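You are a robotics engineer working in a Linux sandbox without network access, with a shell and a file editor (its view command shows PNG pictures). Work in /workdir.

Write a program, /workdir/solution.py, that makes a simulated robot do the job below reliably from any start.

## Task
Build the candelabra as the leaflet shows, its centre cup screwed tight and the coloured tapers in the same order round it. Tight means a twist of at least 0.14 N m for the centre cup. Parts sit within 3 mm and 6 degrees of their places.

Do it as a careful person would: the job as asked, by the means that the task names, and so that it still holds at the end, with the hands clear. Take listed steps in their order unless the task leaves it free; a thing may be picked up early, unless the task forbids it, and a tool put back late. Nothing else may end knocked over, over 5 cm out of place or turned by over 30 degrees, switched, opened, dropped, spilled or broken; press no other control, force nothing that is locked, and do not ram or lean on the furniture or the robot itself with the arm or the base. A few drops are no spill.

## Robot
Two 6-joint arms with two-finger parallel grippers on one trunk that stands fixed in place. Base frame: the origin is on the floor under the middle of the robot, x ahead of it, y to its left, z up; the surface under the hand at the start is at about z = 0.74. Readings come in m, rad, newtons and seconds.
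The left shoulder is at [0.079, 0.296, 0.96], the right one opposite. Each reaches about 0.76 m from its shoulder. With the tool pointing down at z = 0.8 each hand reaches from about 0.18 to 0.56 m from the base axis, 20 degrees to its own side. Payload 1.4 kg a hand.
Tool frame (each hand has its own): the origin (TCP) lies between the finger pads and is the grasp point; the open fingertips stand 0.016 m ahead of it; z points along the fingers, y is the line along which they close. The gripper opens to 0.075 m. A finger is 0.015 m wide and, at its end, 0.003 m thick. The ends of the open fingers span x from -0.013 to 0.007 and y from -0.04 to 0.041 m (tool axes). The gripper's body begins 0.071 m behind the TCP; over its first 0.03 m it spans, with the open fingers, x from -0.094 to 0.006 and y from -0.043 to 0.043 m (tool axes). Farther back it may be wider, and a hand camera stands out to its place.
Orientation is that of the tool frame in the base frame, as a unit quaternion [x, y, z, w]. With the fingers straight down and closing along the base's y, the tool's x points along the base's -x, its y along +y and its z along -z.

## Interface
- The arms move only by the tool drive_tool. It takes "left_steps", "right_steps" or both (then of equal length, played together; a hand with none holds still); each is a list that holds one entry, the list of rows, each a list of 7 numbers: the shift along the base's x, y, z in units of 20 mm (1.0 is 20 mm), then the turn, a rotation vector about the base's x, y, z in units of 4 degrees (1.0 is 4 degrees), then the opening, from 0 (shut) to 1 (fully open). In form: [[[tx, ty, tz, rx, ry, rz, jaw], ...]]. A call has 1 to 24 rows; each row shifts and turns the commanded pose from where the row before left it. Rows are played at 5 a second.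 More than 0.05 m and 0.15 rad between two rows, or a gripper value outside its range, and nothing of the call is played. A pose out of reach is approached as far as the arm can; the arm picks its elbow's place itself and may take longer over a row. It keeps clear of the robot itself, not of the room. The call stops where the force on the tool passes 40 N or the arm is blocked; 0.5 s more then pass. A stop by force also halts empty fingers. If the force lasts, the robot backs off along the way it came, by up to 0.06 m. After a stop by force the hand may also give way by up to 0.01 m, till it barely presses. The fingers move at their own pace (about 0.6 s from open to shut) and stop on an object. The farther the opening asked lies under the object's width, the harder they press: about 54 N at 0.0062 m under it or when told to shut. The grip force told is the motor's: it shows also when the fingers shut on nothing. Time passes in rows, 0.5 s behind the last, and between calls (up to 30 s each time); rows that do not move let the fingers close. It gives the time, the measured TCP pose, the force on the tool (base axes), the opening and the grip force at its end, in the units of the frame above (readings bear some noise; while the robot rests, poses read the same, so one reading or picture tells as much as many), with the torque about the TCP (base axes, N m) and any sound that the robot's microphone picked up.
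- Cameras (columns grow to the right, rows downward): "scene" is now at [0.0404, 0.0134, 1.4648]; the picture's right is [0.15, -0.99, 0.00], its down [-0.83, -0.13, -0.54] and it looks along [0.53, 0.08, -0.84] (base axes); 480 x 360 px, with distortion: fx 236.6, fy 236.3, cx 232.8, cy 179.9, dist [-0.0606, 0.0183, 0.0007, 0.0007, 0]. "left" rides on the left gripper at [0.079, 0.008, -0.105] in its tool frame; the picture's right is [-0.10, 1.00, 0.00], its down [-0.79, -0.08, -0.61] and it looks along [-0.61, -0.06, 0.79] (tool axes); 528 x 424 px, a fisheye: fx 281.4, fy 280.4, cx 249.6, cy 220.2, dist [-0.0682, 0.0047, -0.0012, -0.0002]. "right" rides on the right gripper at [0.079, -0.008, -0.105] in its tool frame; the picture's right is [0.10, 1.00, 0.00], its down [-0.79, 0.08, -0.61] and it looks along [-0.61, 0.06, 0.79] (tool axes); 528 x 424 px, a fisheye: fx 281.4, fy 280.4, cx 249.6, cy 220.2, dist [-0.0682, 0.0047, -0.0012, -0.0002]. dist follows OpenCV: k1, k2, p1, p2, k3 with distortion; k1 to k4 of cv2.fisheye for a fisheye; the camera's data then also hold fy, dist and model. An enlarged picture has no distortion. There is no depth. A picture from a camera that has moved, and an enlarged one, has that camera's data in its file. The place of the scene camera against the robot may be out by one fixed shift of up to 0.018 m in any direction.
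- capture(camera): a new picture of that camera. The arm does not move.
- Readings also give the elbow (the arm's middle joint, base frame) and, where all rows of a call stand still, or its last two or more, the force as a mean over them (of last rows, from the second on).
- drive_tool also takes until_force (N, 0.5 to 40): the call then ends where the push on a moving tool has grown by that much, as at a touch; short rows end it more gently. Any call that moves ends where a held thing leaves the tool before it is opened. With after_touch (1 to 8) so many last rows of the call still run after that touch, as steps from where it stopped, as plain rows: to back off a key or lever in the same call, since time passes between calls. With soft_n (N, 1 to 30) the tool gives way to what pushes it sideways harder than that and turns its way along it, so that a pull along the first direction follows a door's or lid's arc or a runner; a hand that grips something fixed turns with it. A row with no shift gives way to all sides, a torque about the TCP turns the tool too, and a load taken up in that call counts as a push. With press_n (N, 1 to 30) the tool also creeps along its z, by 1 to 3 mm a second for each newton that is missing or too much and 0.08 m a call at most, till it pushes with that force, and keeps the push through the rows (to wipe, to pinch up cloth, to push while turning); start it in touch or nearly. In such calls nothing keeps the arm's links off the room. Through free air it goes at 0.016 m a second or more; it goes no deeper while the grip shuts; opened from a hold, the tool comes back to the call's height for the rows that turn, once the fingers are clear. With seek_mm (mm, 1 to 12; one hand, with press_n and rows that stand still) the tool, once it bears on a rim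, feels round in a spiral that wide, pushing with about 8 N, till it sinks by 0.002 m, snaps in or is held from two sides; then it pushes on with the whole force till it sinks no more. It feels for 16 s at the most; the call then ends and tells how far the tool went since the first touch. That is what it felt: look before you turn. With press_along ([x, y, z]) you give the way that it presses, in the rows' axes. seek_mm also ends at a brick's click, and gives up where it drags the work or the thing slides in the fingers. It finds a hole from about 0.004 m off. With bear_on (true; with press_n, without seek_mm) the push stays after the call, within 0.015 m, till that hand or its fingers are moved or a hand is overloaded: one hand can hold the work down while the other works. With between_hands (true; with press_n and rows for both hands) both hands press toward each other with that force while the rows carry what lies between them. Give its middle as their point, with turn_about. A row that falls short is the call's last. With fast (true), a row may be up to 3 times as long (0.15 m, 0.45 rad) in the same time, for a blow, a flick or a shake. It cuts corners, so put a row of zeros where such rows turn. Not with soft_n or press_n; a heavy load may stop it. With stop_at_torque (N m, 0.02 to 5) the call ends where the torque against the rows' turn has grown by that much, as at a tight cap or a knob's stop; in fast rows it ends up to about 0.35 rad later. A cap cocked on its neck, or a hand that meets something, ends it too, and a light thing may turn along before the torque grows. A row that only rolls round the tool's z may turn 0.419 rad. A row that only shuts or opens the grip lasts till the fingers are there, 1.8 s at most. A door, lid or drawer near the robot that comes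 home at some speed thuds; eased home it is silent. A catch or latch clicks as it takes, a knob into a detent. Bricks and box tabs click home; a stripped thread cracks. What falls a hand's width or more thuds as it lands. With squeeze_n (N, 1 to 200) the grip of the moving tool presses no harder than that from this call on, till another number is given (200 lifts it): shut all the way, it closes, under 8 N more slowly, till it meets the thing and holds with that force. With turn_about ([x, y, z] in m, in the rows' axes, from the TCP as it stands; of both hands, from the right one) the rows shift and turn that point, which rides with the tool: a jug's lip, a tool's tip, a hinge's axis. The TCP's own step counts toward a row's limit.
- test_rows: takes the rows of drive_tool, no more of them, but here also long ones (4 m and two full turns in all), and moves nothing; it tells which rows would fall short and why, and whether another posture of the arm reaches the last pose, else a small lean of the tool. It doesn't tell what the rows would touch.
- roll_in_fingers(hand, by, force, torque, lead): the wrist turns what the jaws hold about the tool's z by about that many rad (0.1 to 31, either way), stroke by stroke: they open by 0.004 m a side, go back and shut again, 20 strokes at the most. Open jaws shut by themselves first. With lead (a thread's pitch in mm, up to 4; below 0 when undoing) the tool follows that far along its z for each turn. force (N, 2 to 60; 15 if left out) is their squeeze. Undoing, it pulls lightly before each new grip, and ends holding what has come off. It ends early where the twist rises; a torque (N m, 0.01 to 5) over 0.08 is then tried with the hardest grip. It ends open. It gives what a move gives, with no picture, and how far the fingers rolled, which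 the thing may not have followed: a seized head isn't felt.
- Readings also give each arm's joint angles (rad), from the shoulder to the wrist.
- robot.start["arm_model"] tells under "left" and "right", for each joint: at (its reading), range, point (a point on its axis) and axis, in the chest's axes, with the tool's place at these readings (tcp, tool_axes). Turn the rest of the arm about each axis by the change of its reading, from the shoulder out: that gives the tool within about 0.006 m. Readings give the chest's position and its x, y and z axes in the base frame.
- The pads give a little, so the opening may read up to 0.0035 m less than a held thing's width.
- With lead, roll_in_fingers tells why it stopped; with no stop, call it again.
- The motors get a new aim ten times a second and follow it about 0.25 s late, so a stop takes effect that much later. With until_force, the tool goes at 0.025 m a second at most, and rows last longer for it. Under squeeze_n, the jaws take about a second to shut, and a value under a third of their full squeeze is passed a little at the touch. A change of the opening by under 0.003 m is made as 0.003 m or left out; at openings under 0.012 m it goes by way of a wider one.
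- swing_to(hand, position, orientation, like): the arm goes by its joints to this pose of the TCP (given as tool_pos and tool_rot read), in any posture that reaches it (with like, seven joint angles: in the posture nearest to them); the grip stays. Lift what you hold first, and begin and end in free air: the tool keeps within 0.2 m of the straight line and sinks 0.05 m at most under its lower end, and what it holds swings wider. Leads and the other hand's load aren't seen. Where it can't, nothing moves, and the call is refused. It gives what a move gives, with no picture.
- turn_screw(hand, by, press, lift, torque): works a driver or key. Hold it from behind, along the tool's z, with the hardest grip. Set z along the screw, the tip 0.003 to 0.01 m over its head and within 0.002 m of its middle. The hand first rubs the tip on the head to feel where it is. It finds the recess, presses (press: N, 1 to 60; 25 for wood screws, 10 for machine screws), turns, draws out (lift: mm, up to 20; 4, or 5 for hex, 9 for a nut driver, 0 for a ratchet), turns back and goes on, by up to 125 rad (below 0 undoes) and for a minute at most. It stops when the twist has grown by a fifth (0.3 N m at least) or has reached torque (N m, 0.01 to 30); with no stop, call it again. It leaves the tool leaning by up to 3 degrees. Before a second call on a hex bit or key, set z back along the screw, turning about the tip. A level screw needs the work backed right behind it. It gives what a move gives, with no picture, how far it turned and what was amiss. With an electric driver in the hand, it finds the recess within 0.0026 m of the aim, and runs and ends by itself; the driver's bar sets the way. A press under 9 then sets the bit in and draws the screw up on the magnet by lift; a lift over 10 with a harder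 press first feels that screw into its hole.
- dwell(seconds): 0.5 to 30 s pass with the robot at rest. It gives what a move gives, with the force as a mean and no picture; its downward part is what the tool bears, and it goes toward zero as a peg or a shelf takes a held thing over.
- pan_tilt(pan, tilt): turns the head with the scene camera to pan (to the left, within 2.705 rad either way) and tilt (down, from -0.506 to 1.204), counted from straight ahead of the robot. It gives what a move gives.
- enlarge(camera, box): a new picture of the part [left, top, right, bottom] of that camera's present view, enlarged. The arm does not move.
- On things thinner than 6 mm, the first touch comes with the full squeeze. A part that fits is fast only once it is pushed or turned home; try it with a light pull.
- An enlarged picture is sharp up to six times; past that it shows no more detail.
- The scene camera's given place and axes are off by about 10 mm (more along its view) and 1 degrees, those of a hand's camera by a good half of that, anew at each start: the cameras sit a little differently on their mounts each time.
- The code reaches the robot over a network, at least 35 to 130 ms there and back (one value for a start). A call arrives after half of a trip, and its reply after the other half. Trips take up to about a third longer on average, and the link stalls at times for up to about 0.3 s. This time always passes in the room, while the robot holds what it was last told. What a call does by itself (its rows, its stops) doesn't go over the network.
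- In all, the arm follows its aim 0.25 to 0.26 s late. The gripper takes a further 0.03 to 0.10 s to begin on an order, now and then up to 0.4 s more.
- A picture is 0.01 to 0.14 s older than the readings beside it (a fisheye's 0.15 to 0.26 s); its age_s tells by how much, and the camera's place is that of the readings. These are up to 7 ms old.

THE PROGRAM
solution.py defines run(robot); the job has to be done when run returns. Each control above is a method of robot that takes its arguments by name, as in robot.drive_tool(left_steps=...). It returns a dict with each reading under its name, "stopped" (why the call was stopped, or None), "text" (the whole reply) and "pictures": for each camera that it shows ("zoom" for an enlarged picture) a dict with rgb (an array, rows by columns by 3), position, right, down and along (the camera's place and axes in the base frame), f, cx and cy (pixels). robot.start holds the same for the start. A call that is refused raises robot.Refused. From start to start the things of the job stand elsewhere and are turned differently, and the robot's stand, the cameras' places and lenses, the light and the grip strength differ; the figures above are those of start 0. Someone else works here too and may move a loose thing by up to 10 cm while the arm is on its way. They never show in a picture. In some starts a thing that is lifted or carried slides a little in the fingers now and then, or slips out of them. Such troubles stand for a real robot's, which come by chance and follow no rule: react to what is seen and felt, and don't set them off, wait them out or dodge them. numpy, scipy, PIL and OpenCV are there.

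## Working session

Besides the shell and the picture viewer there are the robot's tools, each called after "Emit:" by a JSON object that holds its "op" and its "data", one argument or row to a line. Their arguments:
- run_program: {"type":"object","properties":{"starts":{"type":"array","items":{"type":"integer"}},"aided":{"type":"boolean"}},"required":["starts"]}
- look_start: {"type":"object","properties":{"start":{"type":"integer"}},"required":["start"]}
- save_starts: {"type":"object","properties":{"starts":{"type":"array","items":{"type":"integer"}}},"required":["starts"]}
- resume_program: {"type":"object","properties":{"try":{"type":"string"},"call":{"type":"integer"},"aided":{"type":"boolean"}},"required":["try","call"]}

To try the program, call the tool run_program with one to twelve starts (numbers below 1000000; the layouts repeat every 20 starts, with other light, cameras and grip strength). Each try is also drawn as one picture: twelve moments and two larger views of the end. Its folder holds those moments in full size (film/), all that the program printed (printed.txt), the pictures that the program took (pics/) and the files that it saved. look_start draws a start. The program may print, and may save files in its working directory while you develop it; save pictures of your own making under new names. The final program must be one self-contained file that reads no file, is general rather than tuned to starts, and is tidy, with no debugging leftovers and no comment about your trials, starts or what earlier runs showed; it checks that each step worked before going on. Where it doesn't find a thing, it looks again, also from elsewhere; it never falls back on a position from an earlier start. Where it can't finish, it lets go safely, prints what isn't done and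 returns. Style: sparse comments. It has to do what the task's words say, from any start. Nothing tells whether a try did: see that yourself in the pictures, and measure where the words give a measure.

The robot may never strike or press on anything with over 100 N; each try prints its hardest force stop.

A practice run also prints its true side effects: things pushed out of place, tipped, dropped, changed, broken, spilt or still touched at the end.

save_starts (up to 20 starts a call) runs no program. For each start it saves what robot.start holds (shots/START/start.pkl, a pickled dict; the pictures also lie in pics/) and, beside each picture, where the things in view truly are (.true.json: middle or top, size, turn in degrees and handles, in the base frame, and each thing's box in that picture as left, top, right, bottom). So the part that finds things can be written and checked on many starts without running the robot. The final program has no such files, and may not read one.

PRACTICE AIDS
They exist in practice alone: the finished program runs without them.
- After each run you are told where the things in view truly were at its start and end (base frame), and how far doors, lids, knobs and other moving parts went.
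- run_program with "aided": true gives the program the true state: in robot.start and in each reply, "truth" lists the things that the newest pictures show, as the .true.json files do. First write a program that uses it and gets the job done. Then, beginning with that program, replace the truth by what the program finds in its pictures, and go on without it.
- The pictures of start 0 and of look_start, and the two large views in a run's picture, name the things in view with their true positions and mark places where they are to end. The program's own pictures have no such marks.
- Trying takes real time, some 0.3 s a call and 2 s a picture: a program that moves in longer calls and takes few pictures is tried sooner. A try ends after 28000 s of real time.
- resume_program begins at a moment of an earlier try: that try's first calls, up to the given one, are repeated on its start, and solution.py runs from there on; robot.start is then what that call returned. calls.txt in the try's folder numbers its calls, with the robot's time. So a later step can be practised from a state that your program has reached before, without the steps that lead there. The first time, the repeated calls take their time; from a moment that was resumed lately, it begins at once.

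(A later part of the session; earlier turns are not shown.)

```bash
cd /workdir; cat src/80_plan.py src/85_work.py
```

```text
# ---------------------------------------------------------------- choosing holds and ways

PAD = np.array([-0.5, 0, 10]) * MM
SPINS = np.array([pose(rot(a * DEG * UP)) for a in range(0, 360, 15)])


class Kind:
    """How a sort of part is held and put in; holds are hand poses in the part's frame, by lean and by spin."""

    def __init__(self, shape, axis, heights, leans, width, opening, squeeze, entry=0.0, tip=0.0, rest=0.0):
        self.shape, self.axis, self.tip, self.rest = shape, axis * MM * EX, tip * MM * UP, rest * MM
        self.width, self.opening, self.squeeze, self.entry = width * MM, opening * MM, squeeze, entry * MM
        self.round, self.skin = axis == 0, skin(shape.pieces, 9 * MM)
        self.fingers = gripper_skin(opening)
        turns = [(z, tool_axes(0, lean * DEG)) for z in heights for lean in leans]
        rows = np.array([pose(R, z * MM * UP - R @ PAD) for z, R in turns])
        self.holds = pose(None, self.axis) @ SPINS @ rows[:, None]
        self.merit = np.ones(self.holds.shape[:2]) * (0.8 + 0.2 * np.cos(np.arccos(-rows[:, 2:3, 2]) - 0.4) ** 2)

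    def fits(self, width):
        return -5 * MM < width - self.width < 2.5 * MM


CUP_GRIP = 9.2
ARM_KIND = Kind(ARM, ARM_LENGTH, [ARM_CUP_TOP - CUP_GRIP], range(-40, 101, 10), 27.5, 46, 200, TENON, -TENON)
# Held across, an arm swivels between the pads when it is pressed in.
ARM_KIND.merit *= 0.55 + 0.45 * abs(ARM_KIND.holds[..., 0, 1])
FLANGE_KIND = Kind(ARM, ARM_LENGTH, [ARM_CUP_TOP - CUP_WALL - 1.8], range(0, 131, 10), 36.8, 54, 200)
CUP_KIND = Kind(CENTRE_CUP, 0, [CENTRE_CUP_TOP - CUP_GRIP], range(-45, 106, 15), 27.5, 48, 200, 10, rest=THREAD)
DISH_KIND = Kind(DISH, 0, [10.5], range(-30, 61, 15), 55, 73, 25, CUP_WALL)
TAPER_KIND = Kind(TAPERS["white"], 0, [55, 75], range(-30, 106, 15), 20, 42, 25, CUP_DEPTH)
FOOT_KIND = Kind(FOOT, 0, [76], range(0, 61, 15), 64.2, 75, 200)
KINDS = {"arm": ARM_KIND, "centre cup": CUP_KIND, "dish": DISH_KIND, "foot": FOOT_KIND, **dict.fromkeys(WAX, TAPER_KIND)}


class Place:
    """Where a part belongs, on the part of another place."""

    def __init__(self, name, base=None, seat=None):
        self.name, self.base, self.seat, self.part = name, base, seat, None

    @property
    def on(self):
        return self.base.part

    @property
    def T(self):
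        return self.on.T @ self.seat


class Planner:
    """Rates holds by reach and by clearance, from 0 (not possible) to 1, and finds ways between them."""

    STANDOFF, RISE, HOVER = 70 * MM, 35 * MM, 25 * MM

    def __init__(self, room, hands):
        self.room, self.hands, self.random, self.spoilt = room, hands, np.random.default_rng(0), []

    @contextlib.contextmanager
    def attempt(self, T):
        """Hand poses in which a step has failed are avoided later."""
        self.spoilt.append(T)
        yield
        self.spoilt.pop()

    def obstacles(self, *but):
        room = self.room
        return [b for b in room.parts + room.boards + room.fixtures + [room.trunk] if b not in but]

    def ease(self, hand, kind, stages, but):
        P, stages = stages[0], np.stack(stages, -3)
        score = np.clip((hand.solve(stages)[1].min(-1) - 0.03) / 0.3, 0, 1) ** 0.5
        for T in self.spoilt:
            alike = (P[..., :3, :3] * T[:3, :3]).sum((-1, -2)) > 1 + 2 * math.cos(20 * DEG)
            score[alike & (np.linalg.norm(P[..., :3, 3] - T[:3, 3], axis=-1) < 20 * MM)] *= 0.3
        good = score > 0
        if good.any():
            things, ground = self.room.gaps(stages[good], kind.fingers, self.obstacles(*but), 16 * MM)
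            gap = np.minimum(things, 4 * ground + 2 * MM).reshape(-1, stages.shape[-3]).min(1)
            score[good] *= np.clip((gap - 2.5 * MM) / (13.5 * MM), 0, 1) ** 0.7
        return score

    def to_take(self, hand, part, kind=None):
        kind = kind or KINDS[part.name]
        P = part.T @ kind.holds
        stages = [P, backed(P, self.STANDOFF / 2), backed(P, self.STANDOFF), shifted(P, self.RISE * UP)]
        return self.ease(hand, kind, stages, [part])

    def to_put(self, hand, part, T, holds, kind=None):
        kind = kind or KINDS[part.name]
        P = T @ holds
        stages = [P, shifted(P, (kind.entry + self.HOVER) * UP), backed(P, self.STANDOFF / 2), backed(P, self.STANDOFF * 0.8)]
        return self.ease(hand, kind, stages, [part])

    def in_view(self, hand, kind):
        """How well the camera of a hand sees the leading end of what it holds, for each hold."""
        around = np.array([(0, 0, 0), (0, 0, -8), (0, 0, 20), (-12, 0, 0), (-25, 0, 0), (0, 15, 0), (0, -15, 0)]) * MM
        ends = kind.tip + around * (not kind.round)
        points = (np.linalg.inv(kind.holds) @ np.c_[ends, np.ones(len(ends))].T)[..., :3, :].swapaxes(-1, -2)
        pixels = hand.view.to_pixels(apply(inv(hand.view.mount), points))
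        rays = (points - hand.view.mount[:3, 3]).reshape(-1, 3)
        hidden = gripper_shape(round(kind.width / MM)).depth(hand.view.mount[:3, 3], unit(rays)) < np.linalg.norm(rays, axis=1)
        clear = ~hidden.reshape(pixels.shape[:-1]) * (0.5 * hand.view.holds(pixels, 25) + 0.5 * hand.view.holds(pixels, 60))
        steep = unit((kind.holds @ hand.view.mount)[..., :3, 3] - kind.tip)[..., 2]
        return clear[..., 0] * clear.mean(-1) ** 3 * np.clip((steep - 0.05) / 0.35, 0.3 if kind.round else 0.05, 1)

    def moves(self, hand, parts, places):
        """For each part and place: the best score and its hold."""
        kind = KINDS[parts[0].name]
        merit = kind.merit * self.in_view(hand, kind)
        takes = [self.to_take(hand, part) for part in parts]
        puts = [self.to_put(hand, parts[0], place.T, kind.holds) * merit for place in places]
        scores, holds = np.zeros((len(parts), len(places))), {}
        for (i, take), (j, put) in itertools.product(enumerate(takes), enumerate(puts)):
            if places[j].name == parts[i].name:
                both = take * (put.max(1, keepdims=True) if kind.round else put)
                best = np.unravel_index(both.argmax(), both.shape)
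                scores[i, j], holds[i, j] = both[best], kind.holds[best]
        return scores, holds

    def free_poses(self, hand, part):
        """Random poses in which a part could rest near a hand, on level ground and clear of other things."""
        turns = attitudes(part.shape, (-90, -60, 60, 90))
        for _ in range(1200):
            R = rot(self.random.uniform(0, 2 * math.pi) * UP) @ turns[self.random.integers(len(turns))]
            spot = hand.chain.base + self.random.uniform(0.24, 0.54) * heading(self.random.uniform(-1.1, 1.1))
            T = pose(R, spot - R @ part.shape.middle)
            points = apply(T, part.shape.hull)
            ground = np.r_[self.room.ground(points, 8 * MM), self.room.ground(points, -8 * MM)]
            T = shifted(T, (ground.max() - points[:, 2].min()) * UP)
            if np.ptp(ground) < MM and self.room.inside(spot) > part.shape.radius + 0.02:
                if self.room.gaps(T, [KINDS[part.name].skin], self.obstacles(part))[0][0] > 15 * MM:
                    yield T

    def new_rest(self, hand, part, kind, holds, merits, places):
        """Where to lay a part down so that it can be taken better: the score, the hold and the pose."""
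        rated = [(merits * self.to_put(hand, part, T, holds, kind), T) for T in self.free_poses(hand, part)]
        options = [(scores.max(), holds[scores.argmax()], T) for scores, T in rated if scores.max() > 0.1]
        # Near the robot's midline the other hand reaches it too.
        options = options[:30] + sorted(options[30:], key=lambda option: abs(option[2][1, 3]))[:20]
        if options and places:
            laid = [Body(part.name, part.shape, T) for _, _, T in options]
            before, part.T = part.T, shifted(part.T, UP)
            onward = np.max([self.moves(other, laid, places)[0] for other in self.hands], (0, 2))
            part.T = before
            options = [(score * (after + 0.01), hold, T) for (score, hold, T), after in zip(options, onward)]
        return max(options, key=lambda option: option[0], default=(0, None, None))

    def stroke(self, hand, cup):
        """The longest clockwise turn that a hand can give the cup: its angle and its first hold."""
        P = cup.T @ CUP_KIND.holds[3:6]
        good = self.ease(hand, CUP_KIND, [P, backed(P, 22 * MM)], [cup]) > 0.3
        runs = np.cumprod([np.roll(good, i, 1) for i in range(len(SPINS) - 4)], 0).sum(0)
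        best = np.unravel_index((runs * np.array([[1], [0.9], [0.8]])).argmax(), runs.shape)
        return (runs[best] - 1) * 2 * math.pi / len(SPINS), CUP_KIND.holds[3:6][best]

    def lookout(self, hand, point):
        """A pose from which a hand's camera looks down on a point, past its fingers; None if there is none."""
        mount = hand.view.mount
        turns = np.array([tool_axes(yaw, lean) for yaw, lean in self.random.uniform((-3.1, -0.7), (3.1, 0.5), (150, 2))])
        rays = turns @ unit(mount[:3, 2] - 0.4 * mount[:3, 1])
        poses = np.array([pose(R, point - 0.33 * ray - R @ mount[:3, 3]) for R, ray in zip(turns, rays)])
        q, room = hand.solve(poses)
        scores = -rays[:, 2] * (room > 0.1) * (self.clearance(hand, q)[0] > 30 * MM)
        return poses[scores.argmax()] if scores.max() > 0.5 else None

    def clearance(self, hand, postures):
        poses = hand.place(postures)
        groups = gripper_skin(round(max(hand.width / MM, 75 * hand.jaw)))
        if hand.held:
            groups = groups + [apply(hand.held.seat, KINDS[hand.held.name].skin)]
        return np.minimum(*self.room.gaps(poses, groups, self.obstacles(hand.held), 35 * MM)), poses[:, :3, 3]

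    def detour(self, hand, ends):
        """A random posture somewhere above the way between two postures."""
        T = hand.place(ends[0] + np.clip(self.random.uniform(-0.6, 1.6), 0, 1) * (ends[1] - ends[0]))
        up, pull = self.random.uniform((0, -0.03), (0.2, 0.14))
        q = hand.solve(shifted(T, up * UP + pull * unit((hand.chain.base - T[:3, 3]) * (1, 1, 0))))[0]
        q += self.random.integers(2) * up * self.random.normal(0, (0.3, 0.6, 0.6, 2, 1.5, 1))
        q = np.clip(q, hand.chain.low + 0.1, hand.chain.high - 0.1)
        return q if hand.chain.solve(hand.chain.place(q))[1] > 0.05 else self.detour(hand, ends)

    def route(self, hand, goal):
        """Postures that lead a hand to a pose, keeping well clear of things except near both ends."""
        last, room = hand.solve(goal)
        if room < -0.02:
            raise Failed(f"the {hand.side} hand can't reach there")
        ends = np.array([hand.q, last])
        end_gaps, end_points = self.clearance(hand, ends)

        def free_share(a, b):
            count = int(abs(b - a).max() / 0.025) + 1
            for first in range(0, count, 12):
                steps = np.arange(first, min(first + 12, count))
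                gaps, points = self.clearance(hand, a + (b - a) * (steps[:, None] + 1) / count)
                away = np.linalg.norm(points[:, None] - end_points, axis=2)
                blocked = gaps < np.minimum((end_gaps - 2 * MM + 0.25 * care * away).min(1), (12 + 20 * care) * MM)
                if blocked.any():
                    return steps[blocked][0] / count
            return 1

        def grow(tree, q):
            path = min(tree, key=lambda path: norm((path[-1] - q) * (1, 1, 1, 0.7, 0.7, 0.3)))
            share = free_share(path[-1], q)
            if share:
                tree.append(path + [q if share == 1 else path[-1] + 0.7 * share * (q - path[-1])])
            return share == 1

        trees = [[ends[0]]], [[ends[1]]]
        for i, care in enumerate(np.linspace(1, 0.3, 300) ** 2):
            if i:
                grow(trees[i % 2], self.detour(hand, ends))
            if grow(trees[1 - i % 2], trees[i % 2][-1][-1]):
                path = trees[0][-1] + trees[1][-1][-2::-1]
                path = np.vstack([np.linspace(a, b, 2, endpoint=False) for a, b in zip(path, path[1:])] + [last])
                kept = [0]
                while kept[-1] < len(path) - 1:
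                    beyond = range(len(path) - 1, kept[-1] + 1, -1)
                    kept.append(next((k for k in beyond if free_share(path[kept[-1]], path[k]) == 1), kept[-1] + 1))
                return path[kept[1:]]
        raise Failed(f"no way was found for the {hand.side} hand")
# ---------------------------------------------------------------- what one hand does

SEATED = spread(0.5, 2.5)
JUST_PUT = spread(np.array([0.5, 0.5, 2.5]), 3)
GRASP_SLACK, ENTRY_SLACK = spread(np.array([1.8, 1.8, 1.2]), 2.5), spread(np.array([0.7, 0.7, 2]), 1.3)
TIGHT = 0.35  # N m as read, of which the wrist's friction may be 0.15


def root_of(body):
    return root_of(body.on) if body.on else body


def grip_doubt(seat, slip=1):
    """How a part may have moved in the fingers, in its own axes: mostly it swivels between the pads."""
    lever = np.eye(6)
    lever[:3, 3:] = -skew(seat[:3, 3] - PAD)
    lever = np.kron(np.eye(2), seat[:3, :3].T) @ lever
    return lever @ np.diag(spread(1.2 * np.array([slip, 1, slip]), np.array([1.5, 3, 1.5]) * slip) ** 2) @ lever.T


class Worker:
    """Fetches parts and puts them in, guided by the hand's camera."""

    def __init__(self, hand, room, planner):
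        self.hand, self.room, self.planner, self.grip = hand, room, planner, None
        self.home = self.aloft(1.1)

    def aloft(self, outward):
        yaw = outward if self.hand.side == "left" else -outward
        return pose(tool_axes(yaw, 0), self.hand.chain.base + 0.24 * heading(yaw) + UP)

    def calibrate(self):
        for outward in (0, 0.4, -0.3, 0.8):
            self.hand.follow([self.hand.solve(self.aloft(outward))[0]], still=1)
            if self.hand.calibrate():
                return
        raise Failed(f"the {self.hand.side} camera does not show the fingers")

    def travel(self, goal):
        self.hand.follow(self.planner.route(self.hand, goal), still=1)

    def parked(self):
        return norm(self.hand.body.p - self.home[:3, 3]) < 0.04

    def park(self):
        if not self.parked():
            self.travel(self.home)

    def look(self, target, point=None, twice=False):
        """Corrects the poses of the hand, of what it holds, and of a target and its neighbours."""
        hand = self.hand
        wanted = [target] + [hand.held] * (hand.held not in (None, target))
        framed = [b.point(b.shape.hull) for b in (wanted if point is None else wanted[1:])]
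        point = target.middle() if point is None else point
        framed = np.vstack([point, point + 0.04 * np.eye(3), point - 0.04 * np.eye(3)] + framed)
        pictures = [hand.picture(framed, 25)] + ([self.room.picture(framed)] if twice else [])
        lost = self.locate(pictures, wanted, point, 1) and self.locate(pictures, wanted, point, 4)
        if lost:
            raise Failed(f"the {lost.name} is not where it was expected")

    def locate(self, pictures, wanted, point, widen):
< truncated lines 283-302 >
...each, 40 * widen), 2)
        fit.refine((3, 2, 1.2, 0.8))
        lost = next((b for b in wanted if not self.found(fit, b)), None)
        if not lost and len(pictures) > 1:
            fit = self.from_above(fit, pictures[1], wanted)
        for body, T in before.items():
            if lost or body in room.parts and not body.on and body.seat is None and body is not target:
                body.T = T
        if not lost:
            at = fit.slot[hand.body]
            hand.learn(fit.covariance[at, at])
            for body in tied:
                if body.name == "foot" and not body.on:
                    body.seat, body.doubt = levelled(body.T, TABLE), FLAT
        return lost

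    def found(self, fit, body):
        """A part of the candelabra or on a board that hardly shows is vouched for by the others there."""
        if fit.sought[body] < 70 and root_of(body).name in ("foot", "board"):
            return sum(fit.found[b] for b in fit.shown if root_of(b) is root_of(body)) > 12
        return body.match > 0.42 and fit.found[body] > 25

    def find_held(self, picture, others):
        """Fits the held part, and returns the seat to expect it in: a new one if it has slid in the fingers."""
        hand, part = self.hand, self.hand.held
        Fit([picture], [part], [Tie(part, part.doubt, hand.body, part.seat)], others).seek(picture, [part], 24, 2).refine((2, 1.2), 200)
        kept, match = part.T, part.match
        if match < 0.67:
            pad, axes = hand.body.point(PAD), hand.T[:3, :3]
            turns = [rot(swivel * DEG * axes[:, 1]) @ rot(spin * DEG * kept[:3, 2])
                     for swivel in (-24, -12, 0, 12, 24) for spin in ((0,) if self.grip.round else (-12, 0, 12))]
            poses = [shifted(turned_about(hand.T @ part.seat, pad, R), slide * MM * axes[:, 2]) for R in turns for slide in (0, 9)]
            Fit([picture], [part], [Tie(part, grip_doubt(part.seat, 5), hand.body, part.seat)], others).ransack(part, poses, 30)
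            if part.match > max(match + 0.07, 0.5):
                return inv(hand.T) @ part.T
        part.T, part.match = kept, match
        return part.seat

    def from_above(self, fit, picture, wanted):
        """Adds the scene camera's picture to a fit, which settles the depth along the hand camera's view."""
        picture.carrier = Body("head", None, self.room.head.T)
        tie = Tie(picture.carrier, spread(8, 0.6))
        above = Fit([picture], fit.shown, [tie], fit.others)
        above.seek(picture, [b for b in fit.shown if root_of(b) is root_of(wanted[0])], 50).refine((3, 2, 1.5), 200)
        if above.match < 0.35:
            return fit
        return Fit(fit.pictures + [picture], fit.shown, fit.ties + [tie], fit.others).refine((3, 2, 1.5, 1, 0.8))

    def scan(self, name, point):
        """Looks round a point for a lost part, and tells whether it is there."""
        room, hand = self.room, self.hand
        picture = hand.picture(point[None], 200)
        known = [body for body in room.boards + room.parts if in_sight(picture, body)]
        Fit([picture], known, [hand.tie()], [hand.body]).seek(picture, known, 50, 4).refine((3, 2), 200)
        survey = Survey(room, picture)
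        survey.table &= ~grown(covered(picture, [b for b in known if b in room.parts] + room.fixtures[:1] + [hand.body]), 13)
        survey.hunt({name: (SHAPES[name], 1)})
        hand.update()
        for body in survey.found:
            body.doubt = 2 * LYING
            room.parts.append(body)
        return bool(survey.found)

    def take(self, part, hold, kind=None):
        hand, kind = self.hand, kind or KINDS[part.name]
        hand.jaw = kind.opening / 0.075
        with self.planner.attempt(part.T @ hold):
            self.travel(backed(part.T @ hold, Planner.STANDOFF))
            self.look(part)
            hand.line(backed(part.T @ hold, 28 * MM))
            self.look(part)
            self.grasp(part, hold, kind)

    def grasp(self, part, hold, kind):
        hand, self.grip = self.hand, kind
        hand.settle(part.T @ hold, PAD, GRASP_SLACK, 3)
        hand.open_to(0, kind.squeeze)
        if not kind.fits(hand.width):
            hand.open_to(kind.opening)
            raise Failed(f"the fingers did not close on the {part.name}")
        seat = inv(hand.T) @ part.T
        middle = apply(seat, apply(hold, PAD))
        seat = shifted(turned_about(seat, middle, align(seat[:3, 2], seat[:3, 2] * (1, 0, 1))), -middle[1] * EY)
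        hand.held, part.on, part.seat, part.doubt = part, hand.body, seat, grip_doubt(seat)
        hand.update()

    def lift(self):
        hand = self.hand
        goal = shifted(hand.T, Planner.RISE * UP)
        for _ in range(2):
            if goal[2, 3] - hand.T[2, 3] > 8 * MM:
                hand.line(goal, 0.008)

    def let_go(self, doubt, on=None, seat=None):
        hand, part = self.hand, self.hand.held
        hand.relax()
        hand.held, part.on, part.seat, part.doubt = None, on, seat, doubt
        hand.open_to(self.grip.opening)

    def draw_back(self):
        hand = self.hand
        poses = np.array([backed(hand.T, by * MM) for by in range(5, 56, 5)])
        hand.through(poses[:max(4, np.cumprod(hand.solve(poses)[1] > 0.02).sum())])

    def slide_foot(self, foot, hold, goal):
        """Slides the foot by its hub, pulling upward a little so that its friction does not tip it."""
        self.take(foot, hold)
        way = between(foot.T, goal)
        poses = [shifted(nudged(foot.T, way * share), 12 * MM * UP) for share in np.linspace(0, 1, 16)]
        try:
            self.hand.through(np.array(poses + [goal]) @ inv(foot.seat), 0.012, False)
        finally:
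            self.let_go(FLAT * (3, 3, 1, 1, 1, 3))
            foot.seat = levelled(foot.T, TABLE)
            self.room.move(foot, foot.seat)
        self.draw_back()
        self.look(foot)

    def lay_down(self, T):
        """Lays the held part on the ground, and leaves it to the next survey to find how it has come to rest."""
        hand, part = self.hand, self.hand.held
        self.travel(shifted(T, Planner.HOVER * UP) @ inv(part.seat))
        with contextlib.suppress(Failed):
            self.look(part)
        hand.line(shifted(T, -3 * MM * UP) @ inv(part.seat), 0.005, False)
        self.let_go(LYING)
        self.draw_back()

    def recover(self):
        """After trouble: forgets a part that has left the fingers, and gets clear of things."""
        hand, part = self.hand, self.hand.held
        if part and not self.grip.fits(hand.width):
            self.room.parts.remove(part)
            self.let_go(None)
        if self.parked() or self.planner.clearance(hand, hand.q[None])[0][0] > 15 * MM:
            return
        if hand.held:
            self.lift()
        else:
            self.draw_back()

    def place_for(self, empty):
        """The best of the empty places for the part in the hand, if any will do."""
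        part = self.hand.held
        holds = (SPINS if self.grip.round else SPINS[:1]) @ inv(part.seat)
        rated = [(self.planner.to_put(self.hand, part, place.T, holds).max(), place) for place in empty
                 if place.name == part.name and self.grip is KINDS[part.name]]
        score, place = max(rated, key=lambda pair: pair[0], default=(0, None))
        return place if score > 0.1 else None

    def spin_for(self, place):
        """How the held part is best turned about its axis, if it is round."""
        hand, part = self.hand, self.hand.held
        spins = SPINS if self.grip.round else SPINS[:1]
        scores = self.planner.to_put(hand, part, place.T, spins @ inv(part.seat))
        if not scores.any():
            raise Failed(f"the {part.name} can't be put in as it is held")
        return spins[np.argmax(scores * (1 + 0.3 * (np.roll(scores, 1) + np.roll(scores, -1))))]

    def gauge(self, place, spin):
        """Looks, and tells how far aside of its place the held part's tip is, how high, and how it leans."""
        part, tip = self.hand.held, self.grip.tip
        self.look(place.on, place.T[:3, 3], True)
        away = apply(inv(place.T @ spin), part.point(tip)) - tip
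        return norm(away[:2]), away[2], norm(between(place.T @ spin, part.T)[3:])

    def lower(self, place, spin, height, free=True):
        """Takes the held part to a height over its place."""
        hand, part = self.hand, self.hand.held
        goal, tip = shifted(place.T @ spin, height * UP) @ inv(part.seat), apply(part.seat, self.grip.tip)
        if free:
            hand.settle(goal, tip, ENTRY_SLACK, 3)
        else:
            hand.nudge(goal, tip, ENTRY_SLACK * (1, 1, 0.5, 1, 1, 1), False)
        return self.gauge(place, spin)

    def wiggle(self, place, spin, heights, radius, rock):
        """Presses the held part down, circling so that it finds its hole, or rocking so that it does not bind."""
        goal, poses = place.T @ spin, []
        for share in np.linspace(0, 1, 31)[1:]:
            swing = min(share / (0.7 if radius > MM else 0.15), 1, (1 - share) / 0.1)
            way = swing * heading(5 * math.pi * share)
            T = shifted(goal, np.interp(share, (0, 0.7), heights) * UP + radius * way)
            poses.append(turned_about(T, goal[:3, 3], rot(rock * (way - 0.5 * swing * goal[:3, 1]))))
        self.hand.through(np.array(poses) @ inv(self.hand.held.seat), 0.5 * max(radius, rock / 4), False)
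        return self.gauge(place, spin)

    def enter(self, place, spin):
        """Starts the held part in its place; returns how high it still is."""
        kind, part = self.grip, self.hand.held
        for radius in (3 * MM, 4 * MM, 5 * MM):
            # A taper's end is easily taken for the rim of its cup, so the last clear look at it is trusted.
            part.doubt = grip_doubt(part.seat, 0.3 if kind is TAPER_KIND else 1)
            for _ in range(3):
                aside, _, lean = self.lower(place, spin, kind.entry + 4 * MM)
                if aside < 1.2 * MM and lean < 2 * DEG:
                    break
            part.doubt = grip_doubt(part.seat)
            if aside > 5 * MM:
                break
            height = self.lower(place, spin, kind.entry - 7 * MM, False)[1]
            if height > kind.entry - 2.2 * MM:
                height = self.wiggle(place, spin, [kind.entry - 6 * MM] * 2, radius, 0)[1]
            if height < kind.entry - 2.2 * MM:
                return height
        raise Failed(f"the {part.name} does not go in")

    def put_in(self, place, spin):
        kind = self.grip
        self.travel(shifted(place.T @ spin, (kind.entry + Planner.HOVER) * UP) @ inv(self.hand.held.seat))
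        self.look(place.on, place.T[:3, 3])
        height = self.enter(place, spin)
        for extra, rock in ((4, 2), (6, 3), (9, 3.5), (12, 4)):
            goal = kind.rest - extra * MM
            if height < kind.rest + 1.2 * MM:
                break
            if not kind.round:
                height = self.wiggle(place, spin, (height - 3 * MM, goal), 0, rock * DEG)[1]
            elif extra < 6:
                height = self.lower(place, spin, goal, False)[1]
            else:
                height = self.wiggle(place, spin, (height - 3 * MM, max(goal, height - 7 * MM)), 2 * MM, 0)[1]

    def mount(self, place):
        """Puts the held part in; if it does not sit right then, it stays a loose part."""
        part, spin = self.hand.held, self.spin_for(place)
        seat = shifted(place.seat @ spin, self.grip.rest * UP)
        with self.planner.attempt(place.T @ spin @ inv(part.seat)):
            self.put_in(place, spin)
        self.let_go(JUST_PUT, place.on, seat)
        self.draw_back()
        self.look(part, None, True)
        off = between(place.on.T @ seat, part.T)
        if math.hypot(*off[:2], max(off[2], 0)) < 2.8 * MM and norm(off[3:5]) < 5 * DEG:
            place.part, part.doubt = part, SEATED
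        else:
            part.seat = inv(place.on.T) @ part.T

    def circle(self, foot, T, angle, step=0.035, free=False, **options):
        """Takes the hand from a pose round the foot's axis, as along the thread."""
        angles = np.linspace(0, angle, int(abs(angle) / 0.15) + 2)[1:]
        poses = [shifted(turned_about(T, foot.p, rot(a * UP)), a / (2 * math.pi) * PITCH * MM * UP) for a in angles]
        self.hand.through(poses, step, free, **options)

    def twist(self, foot, angle, step=0.035, **options):
        """Turns the held cup clockwise on its stud, bearing down a little."""
        cup = self.hand.held
        upright = shifted(turned_about(cup.T, cup.p, align(cup.T[:3, 2], UP)), (foot.p - cup.p) * (1, 1, 0) - 2 * MM * UP)
        self.circle(foot, upright @ inv(cup.seat), -angle, step, **options)

    def wind(self, place, span):
        """Turns the held cup; tells whether that has made it tight."""
        hand, cup, foot = self.hand, self.hand.held, place.on
        count = math.ceil(span / (75 * DEG))
        for _ in range(count):
            try:
                self.twist(foot, span / count, 0.035 if (cup.p - place.T[:3, 3])[2] > 0.7 * MM else 0.011, stop_at_torque=0.2)
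                met = hand.reading("torque")[2] > 0.25
            except Stopped:
                met = True
            foot.doubt = FLAT * (1, 1, 1, 1, 1, 4)
            self.look(foot, place.T[:3, 3])
            if met:
                for lead in (2, 2, 3, 3, 4, 5, 6):
                    self.twist(foot, lead * DEG)
                    if hand.reading("torque")[2] > TIGHT:
                        return True
                return False
        return False

    def stroke(self, place, span, hold):
        """Grips the cup, winds it, and goes back with open fingers unless it is tight."""
        hand, cup, foot = self.hand, place.part, place.on
        facing = levelled(cup.T, 0)[:3, :3]
        self.look(cup)
        self.grasp(cup, hold, CUP_KIND)
        try:
            tight = self.wind(place, span)
        finally:
            self.let_go(JUST_PUT, foot, inv(foot.T) @ pose(facing, (*foot.p[:2], cup.p[2])))
            cup.T = foot.T @ cup.seat
        if not tight:
            start = shifted(cup.T @ hold, 3 * MM * UP)
            turned = wrap(bearing(start[:3, 1]) - bearing(hand.T[:3, 1]) - span / 2) + span / 2
            self.circle(foot, turned_about(start, foot.p, rot(-turned * UP)), turned, free=True)
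        return tight

    def screw(self, place):
        hand, cup = self.hand, place.part
        span, hold = self.planner.stroke(hand, cup)
        hand.jaw = CUP_KIND.opening / 0.075
        with self.planner.attempt(cup.T @ hold):
            self.travel(backed(cup.T @ hold, 22 * MM))
            tight = any(self.stroke(place, span, hold) for _ in range(int(7 * 2 * math.pi / span) + 3))
            self.draw_back()
            if not tight or (cup.p - place.T[:3, 3])[2] > 1.8 * MM:
                raise Failed("the centre cup does not screw down")
        cup.seat, cup.doubt = shifted(cup.seat, place.seat[:3, 3] - cup.seat[:3, 3]), SEATED
```

```bash
cd /workdir; cat src/90_job.py; cat src/60_room.py
```

```text
# ---------------------------------------------------------------- the job

def raised(z, x=0.0):
    return pose(None, np.array([x, 0, z]) * MM)


class Job:
    GAZES = (0.1, 0.95), (0.3, 0.88), (-0.1, 1.02)
    EASY, PATIENCE = 0.35, 14

    def __init__(self, robot):
        self.link = Link(robot)
        self.room = Room(self.link)
        self.planner = Planner(self.room, [Hand(self.link, side) for side in HANDS])
        self.workers = [Worker(hand, self.room, self.planner) for hand in self.planner.hands]
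        self.foot = Body("foot", FOOT, pose(None, TABLE * UP))
        base = Place("foot")
        base.part = self.foot
        self.arms = [Place("arm", base, socket_pose(k)) for k in range(5)]
        self.centre = Place("centre cup", base, raised(CUP_SEAT))
        self.dishes = [Place("dish", arm, raised(ARM_CUP_TOP - CUP_WALL, ARM_LENGTH)) for arm in self.arms]
        self.dishes.append(Place("dish", self.centre, raised(CENTRE_CUP_TOP - CUP_WALL)))
        self.white = Place("white", self.centre, raised(CENTRE_CUP_TOP - CUP_DEPTH))
        self.tapers = [Place(None, arm, raised(ARM_CUP_TOP - CUP_DEPTH, ARM_LENGTH)) for arm in self.arms]
        self.stages = [self.arms, [self.centre], self.dishes, [self.white], self.tapers]
        self.places = [place for stage in self.stages for place in stage]
        self.tight, self.fresh, self.slides = False, False, 0

    def members(self):
        return [place.part for place in self.places if place.part]

    def read_leaflet(self, card):
        for along, up in ((0.06, 0.05), (0.06, 0.08), (0.03, 0.04), (0.1, 0.06), (0.01, 0.07)):
            order = read_order(self.room.picture(card.point([(0.015, along, up)])))
            if order:
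                # The sockets count counter-clockwise.
                for place, name in zip(self.tapers, order[::-1]):
                    place.name = name
                return
        raise Failed("the leaflet can't be read")

    def survey(self, gaze):
        """Finds everything anew with the scene camera."""
        room = self.room
        for worker in self.workers:
            worker.recover()
            worker.park()
        room.turn_head(*gaze)
        held = [worker.hand.held for worker in self.workers if worker.hand.held]
        survey = Survey(room, room.mosaic())
        survey.boards()
        card = survey.leaflet()
        if not self.tapers[0].name:
            self.read_leaflet(card)
        survey.candelabra(self.foot, self.members())
        for place in self.places:
            place.part = place.part if place.part in survey.found else None
        self.tight &= bool(self.centre.part)
        for body in held:
            survey.add(body)
        survey.racked_arms()
        survey.stood_tapers()
        survey.hunt({"arm": (ARM, 5), "centre cup": (CENTRE_CUP, 1)})
        survey.hunt({"dish": (DISH, 6)})
        for name, shape in TAPERS.items():
            survey.hunt({name: (shape, 1)})
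        room.parts, room.fixtures = survey.found, [card] + survey.clutter()
        self.fresh = True

    def search(self, name):
        """Looks over the table with the hands' cameras for a part that the scene camera does not show."""
        for x, y in ((0.55, 0.1), (0.55, -0.2), (0.3, -0.2), (0.3, 0.1), (0.3, 0.4), (0.55, 0.4)):
            worker, point = self.workers[y < 0], np.array([x, y, TABLE])
            T = self.planner.lookout(worker.hand, point)
            if T is not None:
                self.use(worker).travel(T)
                if worker.scan(name, point):
                    return True
        return False

    def slides_clear(self, goal):
        """Whether the foot, with its arms, can slide and turn to a pose."""
        room, foot, riders = self.room, self.foot, self.room.assembly(self.foot)
        rim = np.array([(*(0.075 * heading(a))[:2], z) for a in np.arange(0, 6.3, 0.15) for z in (0.006, 0.02)])
        way = [nudged(foot.T, between(foot.T, goal) * share) for share in np.linspace(0.15, 1, 20)]
        groups = [rim] + [apply(body.seat, KINDS[body.name].skin) for body in riders if body.on is foot]
        things, ground = room.gaps(way, groups, self.planner.obstacles(*riders))
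        return room.inside(goal[:3, 3]) > 0.09 and things.min() > 0.012 and ground.min() > 0.003

    def foot_spot(self):
        """Where both hands reach all round the foot, and how much better that is than where it stands."""
        foot, riders = self.foot, self.room.assembly(self.foot)
        others = np.array([b.middle()[:2] for b in self.room.parts if b not in riders] + [(9, 9)])

        def cost(spot):
            crowding = max(0, 0.19 - np.linalg.norm(others - spot, axis=1).min())
            return spot[0] + 0.7 * abs(spot[1] - 0.06) + 25 * crowding ** 2 + crowding

        for spot in sorted(itertools.product(np.arange(0.3, 0.5, 0.01), np.arange(-0.04, 0.17, 0.01)), key=cost):
            if cost(spot) < cost(foot.p[:2]) and self.slides_clear(pose(foot.T[:3, :3], (*spot, TABLE))):
                return np.array([*spot, TABLE]), cost(foot.p[:2]) - cost(spot)
        return foot.p, 0

    def place_scores(self, loose, empty):
        return np.max([self.planner.moves(hand, loose, empty)[0] for hand in self.planner.hands], (0, 1))

    def move_foot(self, loose, empty):
        """Slides and turns the foot if it stands badly or an empty socket is hard to reach; tells whether it did."""
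        planner, foot, start = self.planner, self.foot, self.foot.T
        spot, gain = self.foot_spot()
        now, astray = self.place_scores(loose, empty), gain > (0.05 if self.members() else 0.025) * (1 + 2 * self.slides)
        if now.min() > self.EASY and not astray:
            return False
        takes = np.array([planner.to_take(worker.hand, foot) * FOOT_KIND.merit for worker in self.workers])
        options = [(0 if astray else np.minimum(now, 0.55).sum() + 0.1 * (1 + self.slides), None)]
        for turn in range(-144, 145, 18) if self.members() else range(-24, 37, 12):
            goal = pose(rot(turn * DEG * UP) @ start[:3, :3], spot)
            if not self.slides_clear(goal):
                continue
            way = np.array([nudged(start, between(start, goal) * share) for share in (0.25, 0.5, 0.75)])
            self.room.move(foot, goal)
            grips = np.sqrt(takes * [planner.to_put(hand, foot, goal, FOOT_KIND.holds)
                                     * (hand.solve(way[:, None, None] @ FOOT_KIND.holds)[1].min(0) > 0.08) for hand in planner.hands])
            if grips.max() > 0.15:
                value = np.minimum(self.place_scores(loose, empty), 0.55).sum() - 0.15 * (1 - grips.max()) - 3e-4 * abs(turn)
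                best = np.unravel_index(grips.argmax(), grips.shape)
                options.append((value + astray, (self.workers[best[0]], FOOT_KIND.holds[best[1:]], goal)))
            self.room.move(foot, start)
        choice = max(options, key=lambda option: option[0])[1]
        self.slides = self.slides + 1 if choice else 0
        if choice:
            self.use(choice[0]).slide_foot(foot, *choice[1:])
        return bool(choice)

    def turn_order(self, loose):
        """The order of the tapers may begin at any arm: picks the beginning that suits the hands best."""
        names = [place.name for place in self.tapers]
        orders = [names[k:] + names[:k] for k in range(5)]
        scores = [self.place_scores(loose, [Place(name, p.base, p.seat) for name, p in zip(order, self.tapers)]) for order in orders]
        for place, name in zip(self.tapers, orders[np.log(np.array(scores) + 0.01).sum(1).argmax()]):
            place.name = name

    def use(self, worker):
        for other in self.workers:
            if other is not worker:
                other.park()
        return worker

    def loose_for(self, empty):
        """The parts for some places; one that sits crooked on the candelabra comes first."""
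        loose = [b for b in self.room.parts if b.name in [place.name for place in empty] and b not in self.members()]
        if loose:
            return [b for b in loose if root_of(b) is self.foot] or loose
        if self.fresh and self.search(empty[0].name):
            return self.loose_for(empty)
        raise Failed(f"no {empty[0].name} was found")

    def next_move(self, loose, empty):
        """Picks a worker, a part, its hold and its place: awkward parts and far places first."""
        options = [self.planner.moves(worker.hand, loose, empty) for worker in self.workers]
        scores = np.array([scores * (0.8 if worker.parked() else 1) for worker, (scores, _) in zip(self.workers, options)])
        moves = []
        best = scores.max(0)
        for i, j in [*zip(*linear_sum_assignment(-np.log(best + 1e-3))), np.unravel_index(best.argmax(), best.shape)]:
            k = scores[:, i, j].argmax()
            worker, score = self.workers[k], scores[k, i, j]
            urge = 1 + (tilt_of(loose[i].T) > 20 * DEG) + norm((empty[j].T[:3, 3] - worker.hand.chain.base)[:2])
            urge += 10 * max(0, 0.2 - norm((loose[i].middle() - self.foot.p)[:2]))
            if score > 0.04:
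                moves.append((urge * (score > 0.8 * self.EASY) + 0.01 * score, worker, loose[i], options[k][1][i, j], empty[j]))
        return max(moves, key=lambda move: move[0])[1:] if moves else None

    def shift_loose(self, loose, empty):
        """Lays an awkward part down where it can be taken well."""
        options = []
        for worker, part in itertools.product(self.workers, loose):
            for kind in [KINDS[part.name]] + [FLANGE_KIND] * (part.name == "arm"):
                merits = self.planner.to_take(worker.hand, part, kind).ravel()
                best = np.argsort(-merits)[:min(12, np.count_nonzero(merits))]
                if len(best):
                    holds = kind.holds.reshape(-1, 4, 4)[best]
                    options.append((*self.planner.new_rest(worker.hand, part, kind, holds, merits[best], empty), worker, part, kind))
        score, hold, T, worker, part, kind = max(options, key=lambda option: option[0], default=[0] * 6)
        if not score:
            raise Failed(f"no hand can take the {loose[0].name}")
        self.use(worker).take(part, hold, kind)
        worker.lift()
        worker.lay_down(T)

    def put_aside(self, worker, empty):
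        hand = worker.hand
        T = self.planner.new_rest(hand, hand.held, worker.grip, inv(hand.held.seat)[None], 1, empty)[2]
        if T is None:
            raise Failed(f"there is no room to lay the {hand.held.name} down")
        self.use(worker).lay_down(T)

    def fill(self, empty):
        """Works toward filling one of the empty places; tells whether things have to be found anew after that."""
        worker = next((w for w in self.workers if w.hand.held), None)
        if worker:
            place = worker.place_for(empty)
            if not place:
                self.put_aside(worker, [place for place in empty if place.name == worker.hand.held.name])
                return True
        else:
            loose = self.loose_for(empty)
            if empty[0] in self.arms and self.move_foot(loose, empty):
                return False
            if empty == self.tapers:
                self.turn_order(loose)
            move = self.next_move(loose, empty)
            if not move:
                self.shift_loose(loose, empty)
                return True
            worker, part, hold, place = move
            self.use(worker).take(part, hold)
            worker.lift()
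            worker.look(part)
        self.use(worker).mount(place)
        return False

    def tighten(self):
        worker = max(self.workers, key=lambda w: self.planner.stroke(w.hand, self.centre.part)[0] * (0.7 if w.parked() else 1))
        self.use(worker).screw(self.centre)
        self.tight = True

    def step(self):
        """Does the next thing that the leaflet asks for; tells whether things have to be found anew after that."""
        for stage in self.stages:
            if stage is self.dishes and not self.tight:
                self.tighten()
                return False
            empty = [place for place in stage if not place.part]
            if empty:
                return self.fill(empty)
        return True

    def undone(self):
        return [f"{place.name or 'taper'} not in place" for place in self.places if not place.part] + ["centre cup not tight"] * (not self.tight)

    def run(self):
        """Goes on for as long as it gets further; each trouble is followed by a new look at everything."""
        uncalibrated, stale, least, idle = list(self.workers), True, len(self.undone()), 0
        while idle < self.PATIENCE:
            try:
                while uncalibrated:
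                    uncalibrated[-1].calibrate()
                    uncalibrated.pop()
                if stale:
                    self.survey(self.GAZES[idle // 3 % len(self.GAZES)])
                    if not self.undone():
                        print("The candelabra is built.")
                        return
                stale = self.step()
            except (Failed, np.linalg.LinAlgError, cv2.error) as trouble:
                print(f"Trouble: {trouble}.")
                stale = True
            left, self.fresh = len(self.undone()), False
            least, idle = min(least, left), 0 if left < least else idle + 1
        self.give_up()

    def give_up(self):
        for worker in self.workers:
            try:
                worker.recover()
                if worker.hand.held:
                    self.put_aside(worker, [])
                worker.park()
            except Failed as trouble:
                print(f"Trouble: {trouble}.")
        print("Not done:", ", ".join(self.undone()) or "the last check")


def run(robot):
    Job(robot).run()
# ---------------------------------------------------------------- the room

def solid_distance(points, half, radius):
    flat = np.abs(points[..., :2]) - half[:2]
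    side = np.hypot(*np.moveaxis(np.maximum(flat, 0), -1, 0)) + np.minimum(flat.max(-1), 0) - radius
    end = np.abs(points[..., 2]) - half[2]
    return np.hypot(np.maximum(side, 0), np.maximum(end, 0)) + np.minimum(np.maximum(side, end), 0)


class Room:
    """What stands on the table, and the scene camera."""

    WORK = np.array(list(itertools.product((0.19, 0.5, 0.84), (-0.56, 0.0, 0.66), (TABLE,))))

    def __init__(self, link):
        self.link = link
        self.boards, self.parts, self.fixtures, self.edge = [], [], [], None
        self.head, self.view = Body("head", None, Picture.stated_pose(link.readings["pictures"]["scene"])), None
        self.stated, self.gaze = self.head.T.copy(), None
        trunk = Shape().box((-200, -380, 0), (135, 380, 1050)).slab((-200, -380, 0), (135, 380, 1050)).done()
        self.trunk = Body("trunk", trunk, np.eye(4))

    def framed(self, data):
        return Picture(data, self.head, inv(self.stated) @ Picture.stated_pose(data))

    def turn_head(self, pan, tilt):
        if (pan, tilt) == self.gaze:
            return
        self.link.call("pan_tilt", pan=pan, tilt=tilt)
        data = self.link.call("capture", camera="scene")["pictures"]["scene"]
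        self.head.T = self.head.T @ inv(self.stated) @ Picture.stated_pose(data)
        self.stated = Picture.stated_pose(data)
        self.view, self.gaze = self.framed(data), (pan, tilt)
        self.link.gains["scene"] = colour_gain(data["rgb"])

    def picture(self, points):
        return self.framed(self.link.close_up("scene", self.view, points, 6, 1 / 6.5, 1))

    def mosaic(self, f=760.0):
        """One sharp picture of the whole work place, put together from enlarged ones."""
        view = self.view
        whole = np.array([view.width, view.height], float)
        pixels = np.clip(view.project(self.WORK), 0, whole)
        low, high, size = pixels.min(0), pixels.max(0), whole * view.f[0] / f * 1.05
        counts = np.ceil((high - low) / size * 1.03).astype(int)
        corners = itertools.product(*[np.linspace(a, b - s, n) for a, b, s, n in zip(low, high, size, counts)])
        tiles = [self.link.enlarge("scene", np.r_[corner, corner + size]) for corner in corners]
        spans = np.array([(np.array([(0, 0), t["rgb"].shape[1::-1]]) - (t["cx"], t["cy"])) * f / t["f"] for t in tiles])
        grid = spans.reshape(*counts, 2, 2)
        origin = np.array([grid[0, :, 0, 0].max(), grid[:, 0, 0, 1].max()]) + 2
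        shape = int(grid[-1, :, 1, 0].min() - origin[0]) - 2, int(grid[:, -1, 1, 1].min() - origin[1]) - 2
        total = np.zeros(shape[::-1] + (4,), np.float32)
        for tile, span in zip(tiles, spans):
            inside = np.pad(np.ones(np.array(tile["rgb"].shape[:2]) - 2, np.uint8), 1)
            weight = cv2.distanceTransform(inside, cv2.DIST_L1, 3)[..., None]
            M = np.c_[np.eye(2) * f / tile["f"], span[0] - origin]
            total += cv2.warpAffine(np.dstack([tile["rgb"] * weight, weight]), M, shape)
        rgb = total[..., :3] / np.maximum(total[..., 3:], 0.1)
        return self.framed({**tiles[0], "rgb": rgb.round().astype(np.uint8), "f": f, "cx": -origin[0], "cy": -origin[1]})

    def assembly(self, body):
        """A body and all that sits on it, each after its bearer."""
        return [body] + [part for other in self.parts if other.on is body for part in self.assembly(other)]

    def move(self, body, T):
        body.T = T
        for part in self.assembly(body)[1:]:
            part.T = part.on.T @ part.seat

    def ground(self, points, margin=0.0):
        """The height of the table or the board under each point."""
        height = np.full(points.shape[:-1], TABLE)
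        for board in self.boards:
            inside = (np.abs(apply(inv(board.T), points)[..., :2]) < board.shape.half + margin).all(-1)
            height[inside] = BOARD
        return height

    def lean_at(self, point):
        """How a dish leans that has its middle there: beside a board it rests on the board's edge."""
        for board in self.boards:
            local = apply(inv(board.T), point)[:2]
            out = board.T[:3, :2] @ (local - np.clip(local, -board.shape.half, board.shape.half))
            if 0.5 * MM < norm(out) < 24 * MM:
                return rot(np.cross(UP, unit(out)) * math.asin((BOARD - TABLE) / (norm(out) + 26 * MM)))
        return np.eye(3)

    def inside(self, point):
        """How far a point is from the table's edge, inward."""
        return cv2.pointPolygonTest(self.edge, (float(point[0]), float(point[1])), True)

    def gaps(self, poses, groups, bodies, most=30 * MM):
        """For points that ride on each pose: the least gap to the bodies, and that to the ground."""
        poses = np.asarray(poses).reshape(-1, 4, 4)
        solids = [(inv(body.T @ T), half, radius) for body in bodies for T, half, radius in body.shape.solids]
        things, ground = np.full(len(poses), most), np.full(len(poses), most)
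        for group in groups:
            middle = (group.min(0) + group.max(0)) / 2
            size = np.linalg.norm(group - middle, axis=1).max()
            centres = poses[:, :3, :3] @ middle + poses[:, :3, 3]
            low = np.flatnonzero(centres[:, 2] - size < BOARD + most)
            points = group @ poses[low, :3, :3].transpose(0, 2, 1) + poses[low, None, :3, 3]
            ground[low] = np.minimum(ground[low], (points[..., 2] - self.ground(points, 2 * MM)).min(1))
            for T, half, radius in solids:
                near = np.flatnonzero(solid_distance(apply(T, centres), half, radius) - size < things)
                if len(near):
                    local = T @ poses[near]
                    points = group @ local[:, :3, :3].transpose(0, 2, 1) + local[:, None, :3, 3]
                    things[near] = np.minimum(things[near], solid_distance(points, half, radius).min(1))
        return things, ground
```

```bash
cd /workdir; for s in 54 56 58 59; do python3 dev/sm.py 019_start$s | cut -c1-400 | head -30; done
```

```text
019_start54 S19/0 s#15 
 L arm t3 l20 m#34 (23 11 r-0) ok s#52 
 L arm t3 l30 [left arm was stopped: stopped in row 6 (#70] S19/1 
 L arm t2 l10 m#87 (26 25 24 28 c28 30 26 26 29 c30) [something is in way of left hand.#134] S19/1 m#147 (26 26 26 26 c25 17 23 22 13 r-4) LOST#199 [arm?.#200] S18/1 
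 L arm t56 l40 m#221 (21 25 13 r0) ok 
 L arm t3 l20 m#255 (25 22 25 12 r0) ok l#290 S18/3 
 L arm t88 l50 m#315 (24 12 r-0) ok [no arm was found.#334] S18/4 [no arm was found.#360] S18/4 [no arm was found.#385] S18/4 [no arm was found.#414] S18/4 [no arm was found.#440] S18/4 [no arm was found.#467] S18/4 [no arm was found.#492] S18/4 [no arm was found.#516] S18/4 [no arm was found.#540] S18/4 [no arm was found.#567] S18/4 [no arm was found.#592] S18/4 [no arm was found.#617] S18/4 [no 
019_start56 S19/0 s#15 
 L arm t72 l50 m#36 (24 21 c21 24 16 r-0) ok 
 L arm t3 l20 m#76 (23 13 r-0) ok 
 L arm t3 l30 m#104 (22 22 20 c15 r-0) ok 
 L arm t3 l20 m#139 (24 22 15 r-0) ok [fingers did not close on arm.#174] S19/4 [no hand can take arm.#182] S19/4 [no hand can take arm.#188] S19/4 [no hand can take arm.#199] S19/4 [no hand can take arm.#208] S19/4 [no hand can take arm.#217] S19/4 [no hand can take arm.#225] S19/4 [no hand can take arm.#231] S19/4 [no hand can take arm.#237] S19/4 [no hand can take arm.#245] S19/4 [no hand can t
019_start58 S19/0 s#15 s#30 
 L arm t3 l40 m#51 (25 24 15 r-0) ok s#74 
 L arm t3 l40 m#94 (26 24 20 c14 r1 r1) ok 
 L arm t3 l20 m#136 (22 13 r-0) ok 
 L arm t3 l10 m#167 (22 23 19 c16 r0) ok 
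 L arm t3 l30 [left arm was stopped: stopped in row 6 (#204] S19/4 
 L arm t52 l0 m#224 (25 25 13 r-0) ok 
 L centre cup t1 l30 m#256 (10 15 14 4) ok s#280 tq0.26@100.29 tq0.40@100.75 
 R dish t1 l30 m#398 (22 23 14 1) ok 
 R dish t0 l30 m#428 (24 21 13 1 c1) ok 
 R dish t1 l30 m#463 (24 22 16 -1) ok 
 L dish t1 l45 m#498 [left arm was stopped: stopped in row 8 (#499] S18/9 
 R dish t16 l15 m#519 (21 24 13 2 c1 c2 c2) ok 
 R dish t0 l15 m#567 (22 15 1) ok [no dish was found.#584] S18/11 [no dish was found.#607] S18/11 [no dish was found.#630] S18/11 [no dish was found.#656] S18/11 [no dish was found.#681] S18/11 [no dish was found.#705] S18/11 [no dish was found.#730] S18/11 [no dish was found.#753] S18/11 [no dish was found.#777] S18/11 [no dish was found.#807] S18/11 [no dish was found.#832] S18/11 [no dish was f
019_start59 [foot is not in sight.#15] [foot is not in sight.#21] [foot is not in sight.#27] [foot is not in sight.#35] [foot is not in sight.#41] [foot is not in sight.#47] S19/0 s#55 
 L arm t3 l40 m#78 (22 20 c20 24 20 c20 24 20 c20) [arm does not go in.#114] [foot is not in sight.#123] [foot is not in sight.#131] [foot is not in sight.#137] [foot is not in sight.#143] [foot is not in sight.#151] [foot is not in sight.#157] l#157 LOST#160 [Not done: arm not in place, arm not in p#166]
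```

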